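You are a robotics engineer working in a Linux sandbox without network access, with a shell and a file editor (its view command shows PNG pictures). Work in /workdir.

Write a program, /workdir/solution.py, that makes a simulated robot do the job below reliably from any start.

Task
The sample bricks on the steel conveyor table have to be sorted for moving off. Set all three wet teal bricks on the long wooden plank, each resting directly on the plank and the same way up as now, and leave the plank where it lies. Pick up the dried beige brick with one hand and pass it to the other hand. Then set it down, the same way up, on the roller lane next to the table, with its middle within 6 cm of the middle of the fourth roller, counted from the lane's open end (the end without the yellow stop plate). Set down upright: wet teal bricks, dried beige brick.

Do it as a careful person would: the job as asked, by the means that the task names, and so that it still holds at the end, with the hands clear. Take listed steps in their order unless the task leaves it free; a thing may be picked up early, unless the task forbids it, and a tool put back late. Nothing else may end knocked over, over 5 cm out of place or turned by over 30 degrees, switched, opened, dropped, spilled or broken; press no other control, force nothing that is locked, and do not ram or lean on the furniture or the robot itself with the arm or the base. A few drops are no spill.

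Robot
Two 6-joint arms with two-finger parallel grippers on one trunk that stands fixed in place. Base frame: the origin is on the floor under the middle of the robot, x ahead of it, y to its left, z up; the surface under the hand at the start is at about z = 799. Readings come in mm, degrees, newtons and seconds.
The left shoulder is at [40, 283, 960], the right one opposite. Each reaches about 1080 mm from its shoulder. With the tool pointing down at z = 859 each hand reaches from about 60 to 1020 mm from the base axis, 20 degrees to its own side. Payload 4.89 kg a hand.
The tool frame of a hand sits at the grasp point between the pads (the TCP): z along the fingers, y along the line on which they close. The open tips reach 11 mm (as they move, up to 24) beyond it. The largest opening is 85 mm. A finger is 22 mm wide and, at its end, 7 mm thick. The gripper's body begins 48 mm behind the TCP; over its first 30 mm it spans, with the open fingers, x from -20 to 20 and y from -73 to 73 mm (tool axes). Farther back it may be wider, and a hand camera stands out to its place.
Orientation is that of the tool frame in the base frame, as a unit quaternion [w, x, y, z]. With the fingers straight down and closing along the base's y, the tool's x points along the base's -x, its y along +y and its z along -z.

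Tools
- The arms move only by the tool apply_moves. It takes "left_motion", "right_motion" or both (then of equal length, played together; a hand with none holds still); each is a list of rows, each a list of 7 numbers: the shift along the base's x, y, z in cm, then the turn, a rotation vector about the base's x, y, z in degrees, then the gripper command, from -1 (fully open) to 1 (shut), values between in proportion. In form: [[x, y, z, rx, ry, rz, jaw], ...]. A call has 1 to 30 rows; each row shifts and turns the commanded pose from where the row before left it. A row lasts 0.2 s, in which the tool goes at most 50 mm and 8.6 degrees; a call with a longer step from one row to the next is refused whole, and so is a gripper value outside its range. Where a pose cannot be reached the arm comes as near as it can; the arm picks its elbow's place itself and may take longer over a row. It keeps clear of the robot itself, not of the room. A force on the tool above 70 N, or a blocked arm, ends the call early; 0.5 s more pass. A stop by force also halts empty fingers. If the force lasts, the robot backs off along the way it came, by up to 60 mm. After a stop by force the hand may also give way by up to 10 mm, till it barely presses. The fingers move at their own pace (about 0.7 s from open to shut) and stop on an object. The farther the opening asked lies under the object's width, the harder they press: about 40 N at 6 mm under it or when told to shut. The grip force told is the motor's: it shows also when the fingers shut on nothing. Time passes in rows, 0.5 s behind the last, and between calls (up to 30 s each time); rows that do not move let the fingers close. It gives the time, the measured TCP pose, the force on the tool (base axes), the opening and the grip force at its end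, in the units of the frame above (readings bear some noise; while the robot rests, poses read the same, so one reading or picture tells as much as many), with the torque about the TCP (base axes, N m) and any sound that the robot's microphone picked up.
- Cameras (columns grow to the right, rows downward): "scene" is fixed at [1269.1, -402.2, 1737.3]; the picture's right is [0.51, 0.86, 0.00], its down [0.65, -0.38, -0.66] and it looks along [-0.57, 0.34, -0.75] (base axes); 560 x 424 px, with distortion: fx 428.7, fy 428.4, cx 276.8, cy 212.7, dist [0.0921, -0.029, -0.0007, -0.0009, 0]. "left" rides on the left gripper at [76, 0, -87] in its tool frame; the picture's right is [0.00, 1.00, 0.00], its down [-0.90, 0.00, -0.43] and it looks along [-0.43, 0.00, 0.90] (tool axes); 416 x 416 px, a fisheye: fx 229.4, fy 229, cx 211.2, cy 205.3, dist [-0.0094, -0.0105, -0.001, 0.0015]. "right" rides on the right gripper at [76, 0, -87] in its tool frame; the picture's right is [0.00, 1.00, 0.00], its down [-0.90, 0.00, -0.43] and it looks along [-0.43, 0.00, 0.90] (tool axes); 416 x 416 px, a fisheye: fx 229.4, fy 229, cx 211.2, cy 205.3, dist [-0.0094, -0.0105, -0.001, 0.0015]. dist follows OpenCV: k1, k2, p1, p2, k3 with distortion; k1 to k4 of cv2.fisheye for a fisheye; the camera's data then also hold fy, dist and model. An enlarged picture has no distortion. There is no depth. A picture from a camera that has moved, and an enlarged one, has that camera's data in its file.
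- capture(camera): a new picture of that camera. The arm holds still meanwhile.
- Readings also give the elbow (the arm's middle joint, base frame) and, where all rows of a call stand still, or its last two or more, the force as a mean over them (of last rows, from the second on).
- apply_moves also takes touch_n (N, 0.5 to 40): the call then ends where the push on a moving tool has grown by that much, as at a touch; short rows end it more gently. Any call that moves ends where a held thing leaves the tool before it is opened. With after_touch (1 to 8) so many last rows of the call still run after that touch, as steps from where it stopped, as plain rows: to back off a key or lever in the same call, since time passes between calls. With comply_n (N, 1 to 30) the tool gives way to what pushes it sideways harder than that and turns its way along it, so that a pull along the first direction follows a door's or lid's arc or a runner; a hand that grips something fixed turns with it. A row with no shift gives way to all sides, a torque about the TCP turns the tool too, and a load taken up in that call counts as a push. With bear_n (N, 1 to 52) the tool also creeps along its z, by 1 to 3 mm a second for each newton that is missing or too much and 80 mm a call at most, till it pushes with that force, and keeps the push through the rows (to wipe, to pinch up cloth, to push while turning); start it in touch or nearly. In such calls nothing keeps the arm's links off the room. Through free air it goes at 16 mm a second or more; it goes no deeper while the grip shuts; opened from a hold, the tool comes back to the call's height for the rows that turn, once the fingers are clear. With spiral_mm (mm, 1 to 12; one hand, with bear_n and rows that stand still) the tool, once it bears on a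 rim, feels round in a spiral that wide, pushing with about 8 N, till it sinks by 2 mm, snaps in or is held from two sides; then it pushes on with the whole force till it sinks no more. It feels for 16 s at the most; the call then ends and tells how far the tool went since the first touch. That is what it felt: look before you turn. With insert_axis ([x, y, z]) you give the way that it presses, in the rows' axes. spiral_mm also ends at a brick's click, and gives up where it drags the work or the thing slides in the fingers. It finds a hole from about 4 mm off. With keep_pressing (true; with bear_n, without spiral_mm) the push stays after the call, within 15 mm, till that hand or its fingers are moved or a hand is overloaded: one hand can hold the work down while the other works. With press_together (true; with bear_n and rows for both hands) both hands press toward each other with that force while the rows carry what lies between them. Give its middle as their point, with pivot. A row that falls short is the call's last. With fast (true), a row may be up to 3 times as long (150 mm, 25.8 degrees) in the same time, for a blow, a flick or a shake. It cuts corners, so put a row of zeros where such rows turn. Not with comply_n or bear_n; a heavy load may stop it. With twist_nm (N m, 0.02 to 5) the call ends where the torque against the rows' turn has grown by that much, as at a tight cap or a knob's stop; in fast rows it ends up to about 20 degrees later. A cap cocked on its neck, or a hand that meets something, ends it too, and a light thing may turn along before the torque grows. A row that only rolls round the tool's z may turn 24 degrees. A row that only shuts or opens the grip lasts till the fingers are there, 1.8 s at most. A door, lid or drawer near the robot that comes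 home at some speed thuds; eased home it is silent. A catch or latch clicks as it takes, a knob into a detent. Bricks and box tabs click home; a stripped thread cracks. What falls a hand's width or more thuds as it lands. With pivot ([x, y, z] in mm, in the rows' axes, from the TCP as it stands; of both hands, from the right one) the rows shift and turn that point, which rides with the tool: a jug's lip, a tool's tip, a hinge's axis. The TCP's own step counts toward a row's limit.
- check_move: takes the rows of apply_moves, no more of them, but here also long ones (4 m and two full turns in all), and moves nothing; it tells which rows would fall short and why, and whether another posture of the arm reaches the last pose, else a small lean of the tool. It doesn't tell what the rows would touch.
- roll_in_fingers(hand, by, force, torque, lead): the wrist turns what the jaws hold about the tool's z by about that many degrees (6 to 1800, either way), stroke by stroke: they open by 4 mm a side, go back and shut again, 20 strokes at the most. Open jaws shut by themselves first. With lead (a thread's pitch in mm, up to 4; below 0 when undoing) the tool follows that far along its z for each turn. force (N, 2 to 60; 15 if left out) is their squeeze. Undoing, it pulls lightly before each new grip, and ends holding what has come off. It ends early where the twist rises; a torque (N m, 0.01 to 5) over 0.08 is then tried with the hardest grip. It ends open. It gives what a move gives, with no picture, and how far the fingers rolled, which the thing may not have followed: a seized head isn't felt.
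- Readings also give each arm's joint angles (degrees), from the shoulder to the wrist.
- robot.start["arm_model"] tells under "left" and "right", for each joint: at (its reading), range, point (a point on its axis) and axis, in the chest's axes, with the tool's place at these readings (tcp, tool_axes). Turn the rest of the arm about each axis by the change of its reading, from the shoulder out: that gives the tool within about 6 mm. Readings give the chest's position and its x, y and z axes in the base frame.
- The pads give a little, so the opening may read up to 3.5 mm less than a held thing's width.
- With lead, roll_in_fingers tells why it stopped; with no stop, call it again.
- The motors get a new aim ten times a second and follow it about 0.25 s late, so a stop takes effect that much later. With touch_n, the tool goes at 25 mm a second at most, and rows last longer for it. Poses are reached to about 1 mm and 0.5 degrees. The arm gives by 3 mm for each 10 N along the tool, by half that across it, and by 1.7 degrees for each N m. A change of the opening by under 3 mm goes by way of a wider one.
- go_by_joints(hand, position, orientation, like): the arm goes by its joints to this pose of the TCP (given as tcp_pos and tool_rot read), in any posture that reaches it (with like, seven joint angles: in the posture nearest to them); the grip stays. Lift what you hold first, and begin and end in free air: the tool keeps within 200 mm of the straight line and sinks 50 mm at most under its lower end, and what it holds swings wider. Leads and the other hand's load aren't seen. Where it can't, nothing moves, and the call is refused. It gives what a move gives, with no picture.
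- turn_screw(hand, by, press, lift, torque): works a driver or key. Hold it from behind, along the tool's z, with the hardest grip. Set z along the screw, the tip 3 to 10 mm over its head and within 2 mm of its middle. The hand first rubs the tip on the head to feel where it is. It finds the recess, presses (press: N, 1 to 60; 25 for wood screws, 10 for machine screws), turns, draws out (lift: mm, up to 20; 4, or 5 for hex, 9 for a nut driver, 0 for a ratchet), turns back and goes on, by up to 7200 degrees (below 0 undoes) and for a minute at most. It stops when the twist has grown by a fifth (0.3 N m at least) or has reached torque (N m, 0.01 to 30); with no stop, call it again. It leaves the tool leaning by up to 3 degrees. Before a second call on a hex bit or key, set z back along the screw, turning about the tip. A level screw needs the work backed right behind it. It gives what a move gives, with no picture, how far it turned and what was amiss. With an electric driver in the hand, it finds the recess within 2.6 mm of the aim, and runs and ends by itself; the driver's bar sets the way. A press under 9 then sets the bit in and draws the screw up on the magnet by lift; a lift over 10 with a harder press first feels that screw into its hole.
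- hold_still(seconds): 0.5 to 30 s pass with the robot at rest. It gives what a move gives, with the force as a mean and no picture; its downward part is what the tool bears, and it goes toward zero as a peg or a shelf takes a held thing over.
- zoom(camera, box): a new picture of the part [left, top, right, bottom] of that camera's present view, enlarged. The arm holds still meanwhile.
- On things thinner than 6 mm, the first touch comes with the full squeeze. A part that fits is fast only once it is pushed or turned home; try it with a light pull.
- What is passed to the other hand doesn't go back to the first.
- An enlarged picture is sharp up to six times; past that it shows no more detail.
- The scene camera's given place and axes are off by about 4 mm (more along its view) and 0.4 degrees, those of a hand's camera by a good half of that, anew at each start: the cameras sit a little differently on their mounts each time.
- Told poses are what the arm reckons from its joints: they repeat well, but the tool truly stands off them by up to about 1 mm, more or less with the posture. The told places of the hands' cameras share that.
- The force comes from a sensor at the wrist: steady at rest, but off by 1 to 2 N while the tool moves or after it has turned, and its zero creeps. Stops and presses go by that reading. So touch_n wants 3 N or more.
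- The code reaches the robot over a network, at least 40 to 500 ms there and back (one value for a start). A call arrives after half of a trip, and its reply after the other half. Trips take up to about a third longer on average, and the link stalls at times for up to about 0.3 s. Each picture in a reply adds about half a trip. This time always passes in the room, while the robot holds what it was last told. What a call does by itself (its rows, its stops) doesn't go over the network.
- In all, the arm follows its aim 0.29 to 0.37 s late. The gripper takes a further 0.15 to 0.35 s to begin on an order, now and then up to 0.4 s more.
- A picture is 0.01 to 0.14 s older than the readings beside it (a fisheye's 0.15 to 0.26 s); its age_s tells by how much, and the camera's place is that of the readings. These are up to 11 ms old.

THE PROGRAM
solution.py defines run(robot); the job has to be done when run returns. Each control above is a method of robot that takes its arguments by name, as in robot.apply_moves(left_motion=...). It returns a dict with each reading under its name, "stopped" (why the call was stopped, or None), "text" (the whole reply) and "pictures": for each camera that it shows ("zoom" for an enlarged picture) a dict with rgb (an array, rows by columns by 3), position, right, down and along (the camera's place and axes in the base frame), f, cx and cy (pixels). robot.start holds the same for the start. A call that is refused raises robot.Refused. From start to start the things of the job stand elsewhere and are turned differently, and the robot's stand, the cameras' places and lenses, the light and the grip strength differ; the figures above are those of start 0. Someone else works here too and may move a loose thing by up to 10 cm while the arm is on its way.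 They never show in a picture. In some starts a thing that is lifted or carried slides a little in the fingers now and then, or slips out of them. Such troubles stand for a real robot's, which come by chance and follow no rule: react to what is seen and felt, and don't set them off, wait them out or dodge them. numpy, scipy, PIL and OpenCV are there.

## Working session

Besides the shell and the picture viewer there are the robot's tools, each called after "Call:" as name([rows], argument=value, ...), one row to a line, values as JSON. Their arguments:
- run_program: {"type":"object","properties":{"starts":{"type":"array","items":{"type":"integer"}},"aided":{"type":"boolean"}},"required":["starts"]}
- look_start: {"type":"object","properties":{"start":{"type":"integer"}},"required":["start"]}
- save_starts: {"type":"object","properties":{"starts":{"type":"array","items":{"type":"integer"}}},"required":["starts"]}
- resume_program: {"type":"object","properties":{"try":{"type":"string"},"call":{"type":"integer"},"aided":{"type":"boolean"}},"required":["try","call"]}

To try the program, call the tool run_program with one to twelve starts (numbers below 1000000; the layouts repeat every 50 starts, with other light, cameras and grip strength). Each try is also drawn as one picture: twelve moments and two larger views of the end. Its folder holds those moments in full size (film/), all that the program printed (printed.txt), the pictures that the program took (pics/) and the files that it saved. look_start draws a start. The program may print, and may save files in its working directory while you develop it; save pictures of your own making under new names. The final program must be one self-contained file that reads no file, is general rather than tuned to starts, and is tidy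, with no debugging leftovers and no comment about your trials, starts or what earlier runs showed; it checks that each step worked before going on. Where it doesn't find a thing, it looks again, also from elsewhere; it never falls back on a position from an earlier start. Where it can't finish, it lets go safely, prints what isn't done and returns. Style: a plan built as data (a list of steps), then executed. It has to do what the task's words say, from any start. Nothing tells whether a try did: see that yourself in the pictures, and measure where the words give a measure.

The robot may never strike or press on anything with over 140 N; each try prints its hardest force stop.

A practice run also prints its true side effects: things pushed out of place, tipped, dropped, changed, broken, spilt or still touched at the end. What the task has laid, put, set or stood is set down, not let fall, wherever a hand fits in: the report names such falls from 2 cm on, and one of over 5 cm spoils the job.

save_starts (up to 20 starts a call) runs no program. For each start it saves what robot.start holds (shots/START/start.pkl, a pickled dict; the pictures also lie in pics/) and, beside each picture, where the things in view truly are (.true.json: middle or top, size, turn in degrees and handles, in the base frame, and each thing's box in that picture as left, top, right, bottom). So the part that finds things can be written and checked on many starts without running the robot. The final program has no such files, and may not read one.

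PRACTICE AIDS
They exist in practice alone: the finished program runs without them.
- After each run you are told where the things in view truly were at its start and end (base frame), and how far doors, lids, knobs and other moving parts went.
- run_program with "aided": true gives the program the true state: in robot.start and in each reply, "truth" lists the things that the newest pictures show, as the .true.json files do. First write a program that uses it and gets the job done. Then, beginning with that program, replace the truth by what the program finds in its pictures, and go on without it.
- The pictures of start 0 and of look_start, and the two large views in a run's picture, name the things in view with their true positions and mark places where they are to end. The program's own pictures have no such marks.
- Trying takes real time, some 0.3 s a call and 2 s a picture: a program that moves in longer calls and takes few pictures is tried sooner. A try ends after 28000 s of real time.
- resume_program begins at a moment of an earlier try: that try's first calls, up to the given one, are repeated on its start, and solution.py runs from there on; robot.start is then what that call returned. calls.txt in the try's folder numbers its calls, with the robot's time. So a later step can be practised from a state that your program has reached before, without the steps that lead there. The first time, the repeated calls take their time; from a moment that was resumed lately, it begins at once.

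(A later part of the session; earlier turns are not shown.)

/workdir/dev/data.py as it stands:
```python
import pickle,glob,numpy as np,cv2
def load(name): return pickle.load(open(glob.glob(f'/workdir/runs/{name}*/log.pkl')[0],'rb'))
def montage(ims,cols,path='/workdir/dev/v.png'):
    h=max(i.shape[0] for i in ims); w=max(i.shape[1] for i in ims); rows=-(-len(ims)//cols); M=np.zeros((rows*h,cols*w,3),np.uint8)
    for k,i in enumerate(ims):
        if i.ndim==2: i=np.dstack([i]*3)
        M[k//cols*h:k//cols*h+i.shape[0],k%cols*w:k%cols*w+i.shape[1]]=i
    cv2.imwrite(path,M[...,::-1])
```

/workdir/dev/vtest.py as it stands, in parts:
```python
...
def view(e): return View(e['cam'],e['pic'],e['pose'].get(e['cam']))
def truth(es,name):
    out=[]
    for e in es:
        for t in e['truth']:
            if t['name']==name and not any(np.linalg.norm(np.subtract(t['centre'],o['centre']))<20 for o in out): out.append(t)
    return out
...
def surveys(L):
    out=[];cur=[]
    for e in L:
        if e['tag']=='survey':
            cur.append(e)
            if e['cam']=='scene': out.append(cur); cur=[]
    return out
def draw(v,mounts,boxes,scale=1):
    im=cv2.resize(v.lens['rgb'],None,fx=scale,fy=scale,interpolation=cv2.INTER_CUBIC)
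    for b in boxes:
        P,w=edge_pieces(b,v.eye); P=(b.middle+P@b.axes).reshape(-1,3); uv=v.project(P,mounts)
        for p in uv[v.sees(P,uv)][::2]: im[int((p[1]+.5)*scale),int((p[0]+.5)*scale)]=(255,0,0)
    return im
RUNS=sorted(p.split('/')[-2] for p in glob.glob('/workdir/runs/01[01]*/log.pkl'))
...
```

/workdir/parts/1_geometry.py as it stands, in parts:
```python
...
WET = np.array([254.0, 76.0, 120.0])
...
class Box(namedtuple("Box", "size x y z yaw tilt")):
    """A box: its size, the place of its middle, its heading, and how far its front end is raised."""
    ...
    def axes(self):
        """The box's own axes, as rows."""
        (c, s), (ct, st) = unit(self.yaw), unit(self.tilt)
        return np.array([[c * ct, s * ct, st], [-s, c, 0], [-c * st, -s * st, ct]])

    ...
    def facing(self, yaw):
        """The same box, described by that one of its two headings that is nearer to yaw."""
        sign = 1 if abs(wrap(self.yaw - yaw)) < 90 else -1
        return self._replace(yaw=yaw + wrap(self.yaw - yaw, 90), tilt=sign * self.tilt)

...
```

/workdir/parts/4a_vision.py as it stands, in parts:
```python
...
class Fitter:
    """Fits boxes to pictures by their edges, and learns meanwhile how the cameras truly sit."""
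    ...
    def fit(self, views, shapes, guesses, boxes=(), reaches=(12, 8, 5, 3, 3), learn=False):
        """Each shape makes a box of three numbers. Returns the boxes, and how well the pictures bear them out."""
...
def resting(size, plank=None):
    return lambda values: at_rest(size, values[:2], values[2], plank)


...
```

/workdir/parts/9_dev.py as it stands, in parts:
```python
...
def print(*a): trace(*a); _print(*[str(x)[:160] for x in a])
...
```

```bash
cd /workdir; cat > dev/vtest2.py <<'E'
from vtest import *
def tbox(t): return Box(np.array(t['size']),*t['centre'],t['yaw'],0.)
ims=[]
for n in RUNS:
    L=load(n)['log']; SS=surveys(L); G=Fitter()
    for S in SS[:3]+[[e] for e in L if e['tag']=='check'][:6]:
        B=[tbox(t) for t in truth(S,'wet brick')]
        G.fit([view(e) for e in S],[(lambda v,b=b:b) for b in B],[(0,0,0)]*len(B),learn=True)
    S=SS[0]; V=[view(e) for e in S]; F=Fitter(); B=[tbox(t) for t in truth(S,'wet brick')]
    F.fit(V,[resting(WET)]*3,[(b.x,b.y,b.yaw) for b in B],learn=True)
    print(n,'true L',G.mounts[1],'R',G.mounts[2],'learnt L',F.mounts[1])
    for nm,f in(('raw',Fitter()),('learnt',F),('true',G)):
        out=[]
        for e in [e for e in L if e['tag']=='check'][1::2][:4]:
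            p=e['pose']['left']; t=min([t for t in e['truth'] if 'brick' in t['name']],key=lambda t:np.linalg.norm(t['centre'][:2]-p[:2])); b=tbox(t).facing(p[3])
            (o,),r=f.fit([view(e)],[resting(b.size)],[(b.x+2,b.y-2,b.yaw+1)]); d=b.axes@(o.middle-b.middle); out.append(f'({d[0]:.1f} {d[1]:.1f} {o.yaw-b.yaw:.1f}|{r[0]:.2f})')
        print('    ',nm,*out)
    if n in('011_start9',):
        for k in(0,2,3): ims.append(draw(V[k],G.mounts,[tbox(t) for t in truth(S,'wooden plank')],2)[:620,100:760] if k<3 else draw(V[k],G.mounts,[tbox(t) for t in truth(S,'wooden plank')],2)[200:820,400:1060])
montage(ims,2)
E
cd dev; python3 vtest2.py | sed 's/  */ /g'
```

```text
010_start3 true L [-0.3 -0.5 -2.2 -3.9 -2.1 8.5] R [ 0.9 0.3 -2.5 2.2 0.8 0.5] learnt L [-1.9 -0.4 -3.7 0.6 -2.8 3.4]
 raw (2.2 0.4 0.9|0.73) (1.7 -0.9 1.0|0.74) (0.6 0.1 0.7|0.58) (1.8 -0.1 0.2|0.74)
 learnt (0.7 -1.6 0.6|0.71) (-0.1 -3.0 0.6|0.74) (-0.6 -1.8 0.6|0.64) (-1.2 -2.5 -0.1|0.73)
 true (1.3 0.4 0.4|0.73) (0.4 -1.0 0.4|0.65) (-0.1 0.1 0.5|0.60) (0.2 -0.9 -0.3|0.67)
011_start14 true L [ 2.1 0.9 3.3 2.7 2.2 -2.5] R [-0.6 -1. -1.5 2.3 0.3 -2.8] learnt L [ 1. -1.3 1.2 1.8 1.8 -3.1]
 raw (-0.9 -2.1 0.0|0.72) (-1.0 -1.7 -0.7|0.74) (0.8 -2.0 -0.4|0.75) (-1.9 -3.0 0.1|0.62)
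 learnt (-2.0 -1.2 0.2|0.72) (-2.1 -0.7 -0.5|0.73) (-0.6 -1.0 -0.2|0.75) (-1.5 -1.8 0.3|0.61)
 true (-0.2 0.1 0.0|0.67) (-0.4 0.5 -0.6|0.64) (1.1 0.2 -0.2|0.61) (1.4 -0.5 0.2|0.59)
011_start2 true L [-1.6 1.2 -4.9 -0.8 8.2 -2.8] R [ 0.4 -0.2 -2.3 1.3 -1.4 -2.2] learnt L [-0. 1. -5.6 1.7 5.7 -2.3]
 raw (1.2 0.8 -0.9|0.73) (1.3 1.0 0.2|0.72) (1.5 0.9 -0.7|0.73) (4.0 -1.0 -0.1|0.68)
 learnt (-0.3 1.3 -0.5|0.72) (-0.2 1.4 0.4|0.73) (-0.2 1.3 -0.2|0.73) (0.3 -0.1 0.2|0.69)
 true (0.2 -0.0 -0.5|0.73) (0.3 0.1 0.5|0.72) (0.4 0.0 -0.2|0.70) (1.1 -1.2 0.3|0.68)
011_start22 true L [-0. 2.3 -3.8 -2.2 -1.8 5. ] R [-1.2 1.8 1.4 -0.8 -3. -1.8] learnt L [-0. 3.2 -4.4 0.5 -2.7 3.3]
 raw (-0.3 0.0 0.4|0.72) (-0.8 0.3 0.1|0.71) (-0.5 -0.3 0.2|0.74) (0.9 1.2 0.4|0.70)
 learnt (1.5 -0.1 0.1|0.72) (1.0 0.2 -0.0|0.71) (1.3 -0.4 -0.1|0.74) (-0.3 0.6 0.1|0.63)
 true (0.7 0.1 0.0|0.73) (0.2 0.4 -0.2|0.71) (0.4 -0.2 -0.1|0.73) (-0.2 0.6 -0.0|0.61)
011_start5 true L [ 1.2 1.2 -1.9 -0.7 -1.5 2.4] R [-2.4 1. 0.6 -0.6 -2.7 -1.3] learnt L [ 1.3 1.8 -3. 0.4 -0.6 2.2]
 raw (-0.3 -1.0 -0.3|0.74) (9.6 -0.9 0.1|0.58) (-4.8 -2.3 -0.1|0.56) (-0.7 -0.7 -0.2|0.72)
 learnt (0.9 0.3 -0.4|0.74) (6.7 0.3 0.0|0.67) (1.2 0.4 -0.2|0.74) (-1.4 0.3 -0.4|0.61)
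 true (0.1 0.1 -0.5|0.74) (6.0 0.2 -0.0|0.68) (0.1 0.1 -0.3|0.69) (-1.0 0.2 -0.4|0.62)
011_start6 true L [-0.5 -1.3 -0.3 -4.5 -1.1 2.5] R [-1.1 0.2 -0.8 0.7 -2.5 0. ] learnt L [ 0.1 0.2 -1. -0. -1.2 0.8]
 raw (-0.0 1.2 -0.0|0.75) (-0.2 0.6 0.1|0.72) (0.5 0.5 0.3|0.75) (-1.3 0.4 -0.2|0.72)
 learnt (1.0 1.2 -0.1|0.72) (1.1 0.7 0.1|0.67) (1.6 0.6 0.1|0.72) (-1.9 0.3 -0.3|0.68)
 true (-0.1 0.7 -0.2|0.73) (-0.1 0.1 0.1|0.67) (0.5 0.1 0.1|0.74) (-2.0 -0.4 -0.3|0.67)
011_start9 true L [ 1.4 -0.2 2.5 -3.5 -1.5 0.6] R [-1. 1.4 -0.1 -0.6 -2.1 0.8] learnt L [ 1.3 0.2 -0. 0.9 0.4 0.3]
 raw (-0.9 -1.1 -0.0|0.64) (-1.8 -1.2 -0.1|0.66)
 learnt (0.2 0.3 -0.0|0.67) (-0.4 0.2 0.1|0.63)
 true (0.5 0.1 -0.0|0.64) (0.1 0.1 -0.1|0.66)
```

View /workdir/dev/v.png

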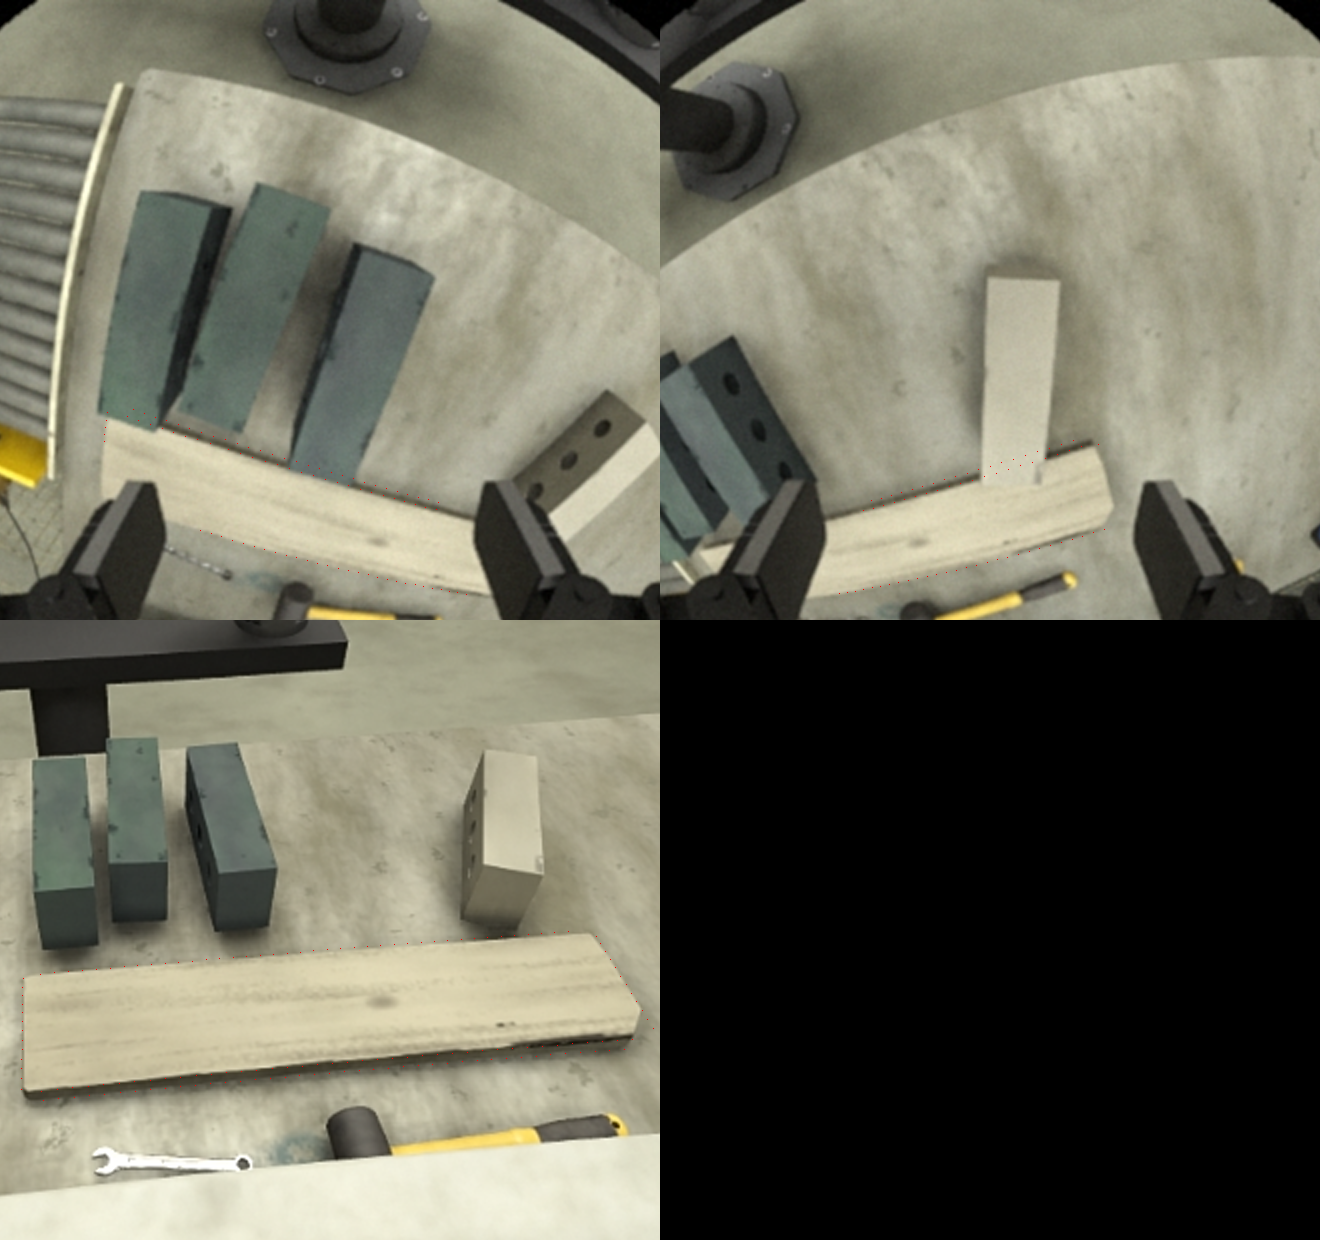

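```bash
cd /workdir; ls -la . parts dev runs | head -100; cat dev/build.sh; cat parts/1_geometry.py
```

```text
.:
total 64
drwxr-xr-x  8 agent agent  4096 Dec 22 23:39 .
drwxr-xr-x 22 root  root   4096 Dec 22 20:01 ..
drwxr-xr-x  2 agent agent  4096 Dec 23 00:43 dev
drwxr-xr-x  2 agent agent  4096 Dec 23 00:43 parts
drwxr-xr-x  2 agent agent  4096 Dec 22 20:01 pics
drwxr-xr-x 24 agent agent  4096 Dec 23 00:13 runs
drwxr-xr-x 32 agent agent  4096 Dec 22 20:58 shots
-rw-r--r--  1 agent agent 30455 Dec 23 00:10 solution.py
drwxr-xr-x  3 agent agent  4096 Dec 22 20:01 start0

dev:
total 11804
drwxr-xr-x 2 agent agent    4096 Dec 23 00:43 .
drwxr-xr-x 8 agent agent    4096 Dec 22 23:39 ..
-rw-r--r-- 1 agent agent   14647 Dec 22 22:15 aided.py
-rw-r--r-- 1 agent agent    2035 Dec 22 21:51 base.py
-rw-r--r-- 1 agent agent     375 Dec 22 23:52 build.sh
-rw-r--r-- 1 agent agent    1170 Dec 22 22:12 cam.py
-rw-r--r-- 1 agent agent     489 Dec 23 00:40 data.py
-rw-r--r-- 1 agent agent     991 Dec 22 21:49 grid.py
-rw-r--r-- 1 agent agent 2174757 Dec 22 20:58 m0.png
-rw-r--r-- 1 agent agent 2130715 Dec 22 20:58 m1.png
-rw-r--r-- 1 agent agent 2042522 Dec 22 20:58 m2.png
-rw-r--r-- 1 agent agent 2133630 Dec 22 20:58 m3.png
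-rw-r--r-- 1 agent agent 2148696 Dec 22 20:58 m4.png
-rw-r--r-- 1 agent agent     914 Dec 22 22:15 plantest.py
-rw-r--r-- 1 agent agent    1095 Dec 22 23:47 plantest2.py
-rw-r--r-- 1 agent agent     884 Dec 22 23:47 plantest3.py
-rw-r--r-- 1 agent agent     849 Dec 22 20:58 summ.py
-rw-r--r-- 1 agent agent 1378272 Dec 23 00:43 v.png
-rw-r--r-- 1 agent agent    2325 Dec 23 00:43 vtest.py
-rw-r--r-- 1 agent agent    1363 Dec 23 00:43 vtest2.py

parts:
total 68
drwxr-xr-x 2 agent agent  4096 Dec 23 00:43 .
drwxr-xr-x 8 agent agent  4096 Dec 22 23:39 ..
-rw-r--r-- 1 agent agent  6646 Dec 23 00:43 1_geometry.py
-rw-r--r-- 1 agent agent  9348 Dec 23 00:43 2_planner.py
-rw-r--r-- 1 agent agent  3471 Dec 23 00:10 3_arms.py
-rw-r--r-- 1 agent agent  2208 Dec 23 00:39 4_eyes_truth.py
-rw-r--r-- 1 agent agent 12343 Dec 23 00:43 4a_vision.py
-rw-r--r-- 1 agent agent  9134 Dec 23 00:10 5_steps.py
-rw-r--r-- 1 agent agent  1622 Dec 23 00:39 9_dev.py

runs:
total 96
drwxr-xr-x 24 agent agent 4096 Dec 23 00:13 .
drwxr-xr-x  8 agent agent 4096 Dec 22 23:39 ..
drwxr-xr-x  4 agent agent 4096 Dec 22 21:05 003_start0
drwxr-xr-x  4 agent agent 4096 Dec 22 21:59 004_start0
drwxr-xr-x  4 agent agent 4096 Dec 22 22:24 005_start1
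drwxr-xr-x  4 agent agent 4096 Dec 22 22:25 005_start9
drwxr-xr-x  4 agent agent 4096 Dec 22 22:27 006_start0
drwxr-xr-x  4 agent agent 4096 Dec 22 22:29 006_start1
drwxr-xr-x  4 agent agent 4096 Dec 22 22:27 006_start2
drwxr-xr-x  4 agent agent 4096 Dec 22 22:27 006_start3
drwxr-xr-x  4 agent agent 4096 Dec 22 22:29 006_start4
drwxr-xr-x  4 agent agent 4096 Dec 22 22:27 006_start5
drwxr-xr-x  4 agent agent 4096 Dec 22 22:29 006_start6
drwxr-xr-x  4 agent agent 4096 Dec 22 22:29 006_start9
drwxr-xr-x  4 agent agent 4096 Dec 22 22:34 007_start1
drwxr-xr-x  4 agent agent 4096 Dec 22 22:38 008_start1
drwxr-xr-x  4 agent agent 4096 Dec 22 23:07 009_start1
drwxr-xr-x  4 agent agent 4096 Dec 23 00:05 010_start3
drwxr-xr-x  4 agent agent 4096 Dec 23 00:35 011_start14
drwxr-xr-x  4 agent agent 4096 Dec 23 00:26 011_start2
drwxr-xr-x  4 agent agent 4096 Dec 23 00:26 011_start22
drwxr-xr-x  4 agent agent 4096 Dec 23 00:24 011_start5
drwxr-xr-x  4 agent agent 4096 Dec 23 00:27 011_start6
drwxr-xr-x  4 agent agent 4096 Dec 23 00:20 011_start9
cd /workdir/parts
case $1 in
 truth) cat 1_geometry.py 2_planner.py 3_arms.py 4_eyes_truth.py 5_steps.py 9_dev.py;;
 dev) cat 0_head.py 1_geometry.py 2_planner.py 3_arms.py 4_eyes.py 5_steps.py 9_dev.py;;
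 final) cat 0_head.py 1_geometry.py 2_planner.py 3_arms.py 4_eyes.py 5_steps.py;;
esac > ../solution.py
python3 -c "import sys; sys.path.insert(0,'..'); import solution"
import itertools
import math
from collections import namedtuple

import cv2
import numpy as np
from scipy.optimize import least_squares
from scipy.sparse import coo_matrix
from scipy.sparse.csgraph import dijkstra
from scipy.spatial.transform import Rotation

# Lengths are in mm, angles in degrees, forces in N; all in the base frame.
TABLE = 800.0
WET = np.array([254.0, 76.0, 120.0])
DRY = np.array([239.0, 71.0, 113.0])
PLANK = np.array([160.0, 740.0, 22.0])
ROLLER_RADIUS, ROLLER_PITCH, ROLLER_LENGTH = 20.0, 44.0, 330.0
RAIL_TOP = TABLE + 30
CLEAR_HEIGHT = TABLE + 220
SIDE = {"left": 1, "right": -1}
OPEN, SHUT = -1.0, 1.0
FINGERS_DOWN = Rotation.from_euler("y", 180, degrees=True)


class Trouble(Exception):
    """A step did not work out."""


# ---------------------------------------------------------------- geometry
# A pose is [x, y, z, yaw, roll, pitch]. A hand with all angles at zero points
# down with its camera toward the robot. A footprint is [x, y, yaw, length, width].

def turn(pose):
    return Rotation.from_euler("ZXY", np.asarray(pose, float)[..., 3:6], degrees=True)


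def wrap(angle, half=180):
    return (angle + half) % (2 * half) - half


def unit(angle):
    return np.stack([np.cos(np.radians(angle)), np.sin(np.radians(angle))], -1)


def columns(*parts):
    return np.stack(np.broadcast_arrays(*parts), -1).astype(float)


def lifted(pose, by):
    return np.asarray(pose, float) + [0, 0, by, 0, 0, 0]


def backed(pose, by):
    return pose + np.r_[turn(pose).apply([0, 0, by]), 0, 0, 0]


def strip(rear, yaw, start, end, width):
    """The footprint that runs from start to end along yaw, counted from the point rear."""
    middle = rear + unit(yaw) * np.asarray((start + end) / 2)[..., None]
    return columns(middle[..., 0], middle[..., 1], yaw, end - start, width)


def gap(a, b):
    """The clear distance between footprints; below zero where they overlap."""
    apart = a[..., :2] - b[..., :2]
    cos, sin = np.moveaxis(np.abs(unit(a[..., 2] - b[..., 2])), -1, 0)
    gaps = []
    for own, other in ((a, b), (b, a)):
        for i, (p, q) in enumerate(((cos, sin), (sin, cos))):
            extent = own[..., 3 + i] + other[..., 3] * p + other[..., 4] * q
            gaps.append(np.abs((apart * unit(own[..., 2] + 90 * i)).sum(-1)) - extent / 2)
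    return np.max(np.broadcast_arrays(*gaps), 0)


def spare_reach(hand, pose):
    """How far the arm is from full stretch at a pose; below zero if it cannot take it."""
    pose = np.asarray(pose, float)
    fingers = (turn(pose) * FINGERS_DOWN).apply([0, 0, 1])
    wrist = pose[..., :3] - 242 * fingers - [60, 420 * SIDE[hand], 960]
    radius = np.maximum(np.hypot(wrist[..., 0], wrist[..., 1]), 135)
    pan = np.arctan2(wrist[..., 1], wrist[..., 0]) + SIDE[hand] * np.arcsin(134 / radius)
    normal = columns(-np.sin(pan), np.cos(pan), 0)
    link = np.cross(fingers, normal)
    sine = np.linalg.norm(link, axis=-1)
    wrist = wrist - 100 * link / sine[..., None]
    stretch = np.linalg.norm(wrist - normal * (wrist * normal).sum(-1)[..., None], axis=-1)
    twist_ok = (np.abs(pose[..., 3] - np.degrees(pan)) < 160) & (np.abs(pose[..., 3]) < 172)
    return np.where((sine > 0.35) & twist_ok & (stretch > 250), 817 - stretch, -1000.0)


class Box(namedtuple("Box", "size x y z yaw tilt")):
    """A box: its size, the place of its middle, its heading, and how far its front end is raised."""

    @classmethod
    def standing(cls, size, xy, yaw, base=TABLE):
        return cls(size, *xy, base + size[2] / 2, yaw, 0.0)

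    @property
    def xy(self):
        return np.array([self.x, self.y])

    @property
    def middle(self):
        return np.array([self.x, self.y, self.z])

    @property
    def axes(self):
        """The box's own axes, as rows."""
        (c, s), (ct, st) = unit(self.yaw), unit(self.tilt)
        return np.array([[c * ct, s * ct, st], [-s, c, 0], [-c * st, -s * st, ct]])

    @property
    def bottom(self):
        return self.z - np.abs(self.axes[:, 2]) @ self.size / 2

    @property
    def top(self):
        return 2 * self.z - self.bottom

    @property
    def rear(self):
        """Where the middle of the rear bottom edge is."""
        return (self.middle - (self.size * [0.5, 0, 0.5]) @ self.axes)[:2]

    @property
    def footprint(self):
        return np.array([self.x, self.y, self.yaw, np.abs(unit(self.tilt)) @ self.size[[0, 2]], self.size[1]])

    @property
    def corners(self):
        return self.middle + np.array(list(itertools.product((-0.5, 0.5), repeat=3))) * self.size @ self.axes

    def facing(self, yaw):
        """The same box, described by that one of its two headings that is nearer to yaw."""
        sign = 1 if abs(wrap(self.yaw - yaw)) < 90 else -1
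        return self._replace(yaw=yaw + wrap(self.yaw - yaw, 90), tilt=sign * self.tilt)

    def hides(self, eye, points):
        """Which points lie behind this box, seen from eye."""
        start, rays = (eye - self.middle) @ self.axes.T, (points - eye) @ self.axes.T + 1e-9
        a, b = (-self.size / 2 - start) / rays, (self.size / 2 - start) / rays
        enter, leave = np.minimum(a, b).max(-1), np.maximum(a, b).min(-1)
        return (enter < leave) & (enter < 0.99) & (leave > 0)


def lip_distance(plank, xy):
    """How far a point lies before the plank's near edge."""
    return (plank.xy - xy) @ unit(plank.yaw) - PLANK[0] / 2


def at_rest(size, xy, yaw, plank):
    """How a brick rests at a place: on the table, on the plank, or leaning on the plank's near edge."""
    brick = Box.standing(size, xy, yaw)
    if plank is None or gap(brick.footprint, plank.footprint) > -8:
        return brick
    if lip_distance(plank, xy) < 0:
        return Box.standing(size, xy, yaw, plank.top)
    brick = brick.facing(plank.yaw)
    for _ in range(6):
        run = lip_distance(plank, brick.rear) / max(unit(brick.yaw) @ unit(plank.yaw), 0.3)
        brick = brick._replace(tilt=np.degrees(np.arctan2(PLANK[2], max(run, 40))))
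    return brick._replace(z=brick.z + TABLE - brick.bottom).facing(yaw)


class Grip(namedtuple("Grip", "along height lean")):
    """A hold on a brick: the TCP's place from the rear bottom edge, and the fingers' lean toward the front."""

    def pose(self, rear, yaw, tilt, base=TABLE):
        """The hand's pose while the brick's front is raised by tilt about its rear bottom edge."""
        cos, sin = np.moveaxis(unit(tilt), -1, 0)
        xy = rear + unit(yaw) * np.asarray(self.along * cos - self.height * sin)[..., None]
        z = base + self.along * sin + self.height * cos
        return columns(xy[..., 0], xy[..., 1], z, yaw, 0, -tilt - self.lean)
```

```bash
cd /workdir; cat parts/2_planner.py parts/3_arms.py
```

```text
# ---------------------------------------------------------------- routes
# The fingers cannot bear a wet brick's whole weight. So the hand lifts only its
# front and wheels it like a barrow: straight on, or round its rear bottom edge.

TRAVEL_TILT = 14.0
LIP_CLEARANCE = 9.0
SLOT_PITCH = 124.0
GIVEN_UP = 1e4
Haul = namedtuple("Haul", "cost brick route grip overhang lean place end")


class Routes:
    """The cheapest ways for a brick's rear edge over a lattice of places and headings."""

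    CELL = 12.0
    STEPS = np.array(sorted(
        (v for v in itertools.product(range(-4, 5), repeat=2) if math.gcd(*v) == 1),
        key=lambda v: math.atan2(v[1], v[0])))

    def __init__(self, brick, obstacles, area):
        self.brick, self.obstacles = brick, obstacles
        axes = np.array([unit(brick.yaw), unit(brick.yaw + 90)]) * self.CELL
        corners = np.array(list(itertools.product(*np.transpose(area)))) - brick.rear
        cells = corners @ np.linalg.inv(axes)
        low = np.floor(np.minimum(cells.min(0), 0)).astype(int)
        high = np.ceil(np.maximum(cells.max(0), 0)).astype(int)
        turns = np.degrees(np.arctan2(self.STEPS[:, 1], self.STEPS[:, 0]))
        i, j, k = np.meshgrid(*map(np.arange, low, high + 1), np.arange(len(turns)), indexing="ij")
        xy = brick.rear + columns(i, j) @ axes
        self.nodes = columns(xy[..., 0], xy[..., 1], brick.yaw + turns[k]).reshape(-1, 3)
        room = np.full(len(self.nodes), -1.0)
        start = np.ravel_multi_index((*-low, np.argmin(np.abs(turns))), i.shape)
        inside = np.all((self.nodes[:, :2] >= area[0]) & (self.nodes[:, :2] <= area[1]), 1)
        inside &= np.abs(self.nodes[:, 2]) < 150
        room[inside] = self.room(self.nodes[inside])
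        room[start] = max(room[start], 0)
        toll = np.where(room >= 0, 1 + 2 * np.clip(1 - room / 25, 0, 1), np.inf)

        index = np.arange(i.size).reshape(i.shape)
        edges = []
        for n, (di, dj) in enumerate(self.STEPS):
            here = index[max(0, -di):i.shape[0] - max(0, di), max(0, -dj):i.shape[1] - max(0, dj), n].ravel()
            there = here + (di * i.shape[1] + dj) * i.shape[2]
            edges.append((here, there, self.CELL * math.hypot(di, dj)))
            if n:
                edges.append((index[..., n - 1].ravel(), index[..., n].ravel(), 4 * (turns[n] - turns[n - 1])))
        a, b, cost = map(np.concatenate, zip(*((a, b, (toll[a] + toll[b]) / 2 * d) for a, b, d in edges)))
        free = np.isfinite(cost)
        graph = coo_matrix((cost[free], (a[free], b[free])), shape=(i.size, i.size)).tocsr()
        self.cost, self.before = dijkstra(graph, False, start, True)

    def room(self, nodes):
        """The clearance to spare. Near the start a brick may stay as close to a thing as it stood."""
        start = np.r_[self.brick.rear, self.brick.yaw]
        away = np.linalg.norm((nodes - start) * [1, 1, 3], axis=-1)
        slope = np.tan(np.radians(TRAVEL_TILT))
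        room = np.full(away.shape, 99.0)
        for other in self.obstacles:
            height = other.top - TABLE
            span = -min(height, WET[2]) * slope, min((height + LIP_CLEARANCE) / slope, WET[0])
            at_start = gap(strip(start[:2], start[2], *span, WET[1]), other.footprint)
            margin = np.minimum(20 if height > 60 else 8, at_start - 2 + 0.04 * away)
            shape = strip(nodes[..., :2], nodes[..., 2], *span, WET[1])
            room = np.minimum(room, gap(shape, other.footprint) - margin)
        return room

    def to(self, node):
        """The corners of the way to a node."""
        way = []
        while node >= 0:
            way.insert(0, self.nodes[node])
            node = self.before[node]
        turning = [a[2] != b[2] for a, b in zip(way, way[1:])]
        corners = [way[n] for n in range(1, len(turning)) if turning[n] != turning[n - 1]]
        return np.array([way[0], *corners, way[-1]])


def fine(route):
    """A route with points close enough together for the hand to follow its arcs."""
    points = [route[0]]
    for a, b in zip(route, route[1:]):
        points.extend(np.linspace(a, b, 2 + int(np.abs((b - a) / [40, 40, 4]).max()))[1:])
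    return np.array(points)


def ramp(plank, rear, grip, overhang):
    """The hand's poses that pull a brick, its front rising, up to the plank's near edge."""
    short = np.linspace(max(lip_distance(plank, rear), overhang), overhang, 25)
    tilt = np.maximum(TRAVEL_TILT, np.degrees(np.arctan2(PLANK[2] + LIP_CLEARANCE, 0.6 * short + 0.4 * overhang)))
    places = rear + unit(plank.yaw) * (lip_distance(plank, rear) - short)[:, None]
    return grip.pose(places, plank.yaw, tilt)


def rock_down(plank, rear, grip, overhang, lean):
    """The hand's poses that lay a brick on the plank's edge and rock it down flat, ending with that lean."""
    lip = rear + unit(plank.yaw) * lip_distance(plank, rear)
    tilt = np.linspace(np.degrees(np.arctan2(PLANK[2], overhang)), 0, 7)
    back, down = (np.hypot(PLANK[2], overhang) * unit(tilt)).T
    poses = grip.pose(lip - unit(plank.yaw) * back[:, None], plank.yaw, tilt, TABLE + PLANK[2] - down)
    poses[:, 5] = -np.linspace(max(tilt[0], min(lean, tilt[0] + 5)), lean, len(poses))
    return poses


# Ways to hold and land a brick, from the easiest on the fingers to the farthest reaching:
# the grip's distance from the brick's middle, the overhang left, and the hand's last lean.
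LANDINGS = ((85, 66, 0), (85, 66, 12), (85, 66, 22), (72, 72, 26), (60, 82, 28))


def hauls(brick, plank, blocks, area):
    """The cheapest haul of a brick, front first, to each free place across the plank."""
    routes = Routes(brick, blocks + [plank], area)
    nodes = np.flatnonzero(np.isfinite(routes.cost) & (np.abs(routes.nodes[:, 2] - plank.yaw) < 7.5))
    rear = routes.nodes[nodes, :2]
    short = lip_distance(plank, rear)
    place = (rear - plank.xy) @ unit(plank.yaw + 90)
    lane = strip(rear, plank.yaw, -30, short + PLANK[0] + 30, WET[1])
    room = np.min([gap(lane, other.footprint) for other in blocks], 0)
    cost = routes.cost[nodes] + short * (1 + 2 * np.clip(1 - (room - 20) / 25, 0, 1))
    cost += 4 * np.abs(routes.nodes[nodes, 2] - plank.yaw)
    usable = (short > 90) & (np.abs(place) < PLANK[1] / 2 - WET[1] / 2 - 30) & (room > 12)
    usable &= routes.room(columns(rear[:, 0], rear[:, 1], plank.yaw)) >= 0
    found, tried = [], set()
    for n in sorted(np.flatnonzero(usable), key=cost.__getitem__):
        if place[n] // 20 in tried:
            continue
        tried.add(place[n] // 20)
        route = np.vstack([routes.to(nodes[n]), [*rear[n], plank.yaw]])
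        way = fine(route)
        for rank, (offset, overhang, lean) in enumerate(LANDINGS):
            grip = Grip(WET[0] / 2 + offset, WET[2] - 22, 0)
            poses = np.vstack([
                grip.pose(brick.rear, brick.yaw, 0), grip.pose(way[:, :2], way[:, 2], TRAVEL_TILT),
                ramp(plank, rear[n], grip, overhang), rock_down(plank, rear[n], grip, overhang, lean)])
            if spare_reach("left", poses).min() > 16:
                middle = rear[n] + unit(plank.yaw) * (short[n] - np.hypot(PLANK[2], overhang) + WET[0] / 2)
                end = Box.standing(WET, middle, plank.yaw, plank.top)
                found.append(Haul(cost[n] + 25 * rank ** 2, brick, route, grip, overhang, lean, place[n], end))
                break
    return found


def plan_hauls(waiting, loaded, plank, blocks, area):
    """Hauls, in their order, that bring as many of the waiting bricks onto the plank as can be."""

    def choices(n, others):
        headings = [wrap(waiting[n].yaw + half) for half in (0, 180)]
        return [haul for yaw in headings if abs(yaw) < 140 for haul in
                hauls(waiting[n].facing(yaw), plank, blocks + others, area)]

    def is_free(haul, taken):
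        return all(abs(haul.place - place) >= SLOT_PITCH for place in taken)

    def outlook(rest, taken):
        """What the rest would cost if no other brick stood in their way."""
        if not rest:
            return 0
        return min((haul.cost + outlook(rest[1:], taken + [haul.place])
                    for haul in unhindered[rest[0]] if is_free(haul, taken)), default=GIVEN_UP * len(rest))

    def search(rest, standing):
        taken = [(b.xy - plank.xy) @ unit(plank.yaw + 90) for b in standing]
        options = []
        for n in rest:
            others = [m for m in rest if m != n]
            options += [(haul.cost + outlook(others, taken + [haul.place]), haul, others)
                        for haul in choices(n, standing + [waiting[m] for m in others]) if is_free(haul, taken)]
        best, tried = (GIVEN_UP * len(rest), []), []
        for bound, haul, others in sorted(options, key=lambda option: option[0]):
            if bound > 0.85 * best[0] and best[1] or len(tried) == 4:
                break
            if not any(others == o and abs(haul.place - place) < 70 for o, place in tried):
                tried.append((others, haul.place))
                cost, plan = search(others, standing + [haul.end])
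                best = min(best, (haul.cost + cost, [haul] + plan), key=lambda result: result[0])
        return best

    unhindered = [choices(n, loaded) for n in range(len(waiting))] if len(waiting) > 1 else None
    return search(list(range(len(waiting))), loaded)[1]


# ---------------------------------------------------------------- arms

class Arms:
    """Moves the hands through poses and keeps their newest readings."""

    GIVE = np.array([0.15, 0.15, 0.3])

    def __init__(self, robot):
        self.robot = robot
        self.readings = dict(robot.start)
        self.jaw = dict.fromkeys(SIDE, OPEN)

    def pose(self, hand):
        w, x, y, z = self.readings[f"{hand}_tool_rot"]
        angles = (Rotation.from_quat([x, y, z, w]) * FINGERS_DOWN.inv()).as_euler("ZXY", degrees=True)
        return np.r_[self.readings[f"{hand}_tcp_pos"], angles]

    def force(self, hand):
        return np.array(self.readings[f"{hand}_wrist_force"])

    def load(self, hand):
        return -self.force(hand)[2]

    def width(self, hand):
        return self.readings[f"{hand}_grip_width"]

    def send(self, rows, **options):
        motions = {f"{hand}_motion": np.c_[steps, np.full(len(steps), self.jaw[hand])].tolist()
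                   for hand, steps in rows.items()}
        self.readings.update(self.robot.apply_moves(**motions, **options))
        return self.readings["stopped"]

    def move(self, paths, speed=40.0, **options):
        """Takes hands through their poses at so many mm a row, starting and stopping softly."""
        paths = {hand: np.vstack([self.pose(hand), path]) for hand, path in paths.items()}
        steps = [np.diff(path, axis=0) for path in paths.values()]
        lengths = np.max([np.maximum(np.linalg.norm(s[:, :3], axis=1), 5.5 * np.linalg.norm(s[:, 3:], axis=1))
                          for s in steps], 0)
        marks = np.r_[0, np.cumsum(lengths + 1e-6)]
        calls = math.ceil(marks[-1] / speed / 27)
        count = math.ceil(marks[-1] / speed / calls) + 2
        pace = np.minimum(3, np.minimum(np.arange(count) + 1, count - np.arange(count)))
        for call in range(calls):
            progress = (call + np.r_[0, np.cumsum(pace)] / pace.sum()) * marks[-1] / calls
            rows = {}
            for hand, path in paths.items():
                poses = columns(*(np.interp(progress, marks, column) for column in path.T))
                turns = turn(poses[1:]) * turn(poses[:-1]).inv()
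                rows[hand] = np.c_[np.diff(poses[:, :3], axis=0) / 10, turns.as_rotvec(degrees=True)]
            stopped = self.send(rows, **options)
            if stopped:
                raise Trouble(stopped)

    def set_jaw(self, hand, value):
        self.jaw[hand] = value
        self.send({hand: np.zeros((2, 6))})

    def relax(self, hand, rounds=5):
        """Gives way to the force on a hand until what it holds rests on something else."""
        for _ in range(rounds):
            force = self.force(hand)
            if np.all(np.abs(force) < [6, 6, 4]):
                break
            self.move({hand: [self.pose(hand) + np.r_[force * self.GIVE, 0, 0, 0]]}, speed=3)
        return abs(self.load(hand)) < 8

    def release(self, hand):
        """Opens the fingers and draws them off along their own line."""
        self.set_jaw(hand, OPEN)
        self.move({hand: [backed(self.pose(hand), 50)]}, speed=15)

    def travel(self, goals):
        """Takes empty hands to their goals, above everything on the table."""
        paths = {}
        for hand, goal in goals.items():
            ends = self.pose(hand), np.asarray(goal, float)
            paths[hand] = [*(lifted(end, max(0, CLEAR_HEIGHT - end[2])) for end in ends), goal]
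        self.move(paths)
```

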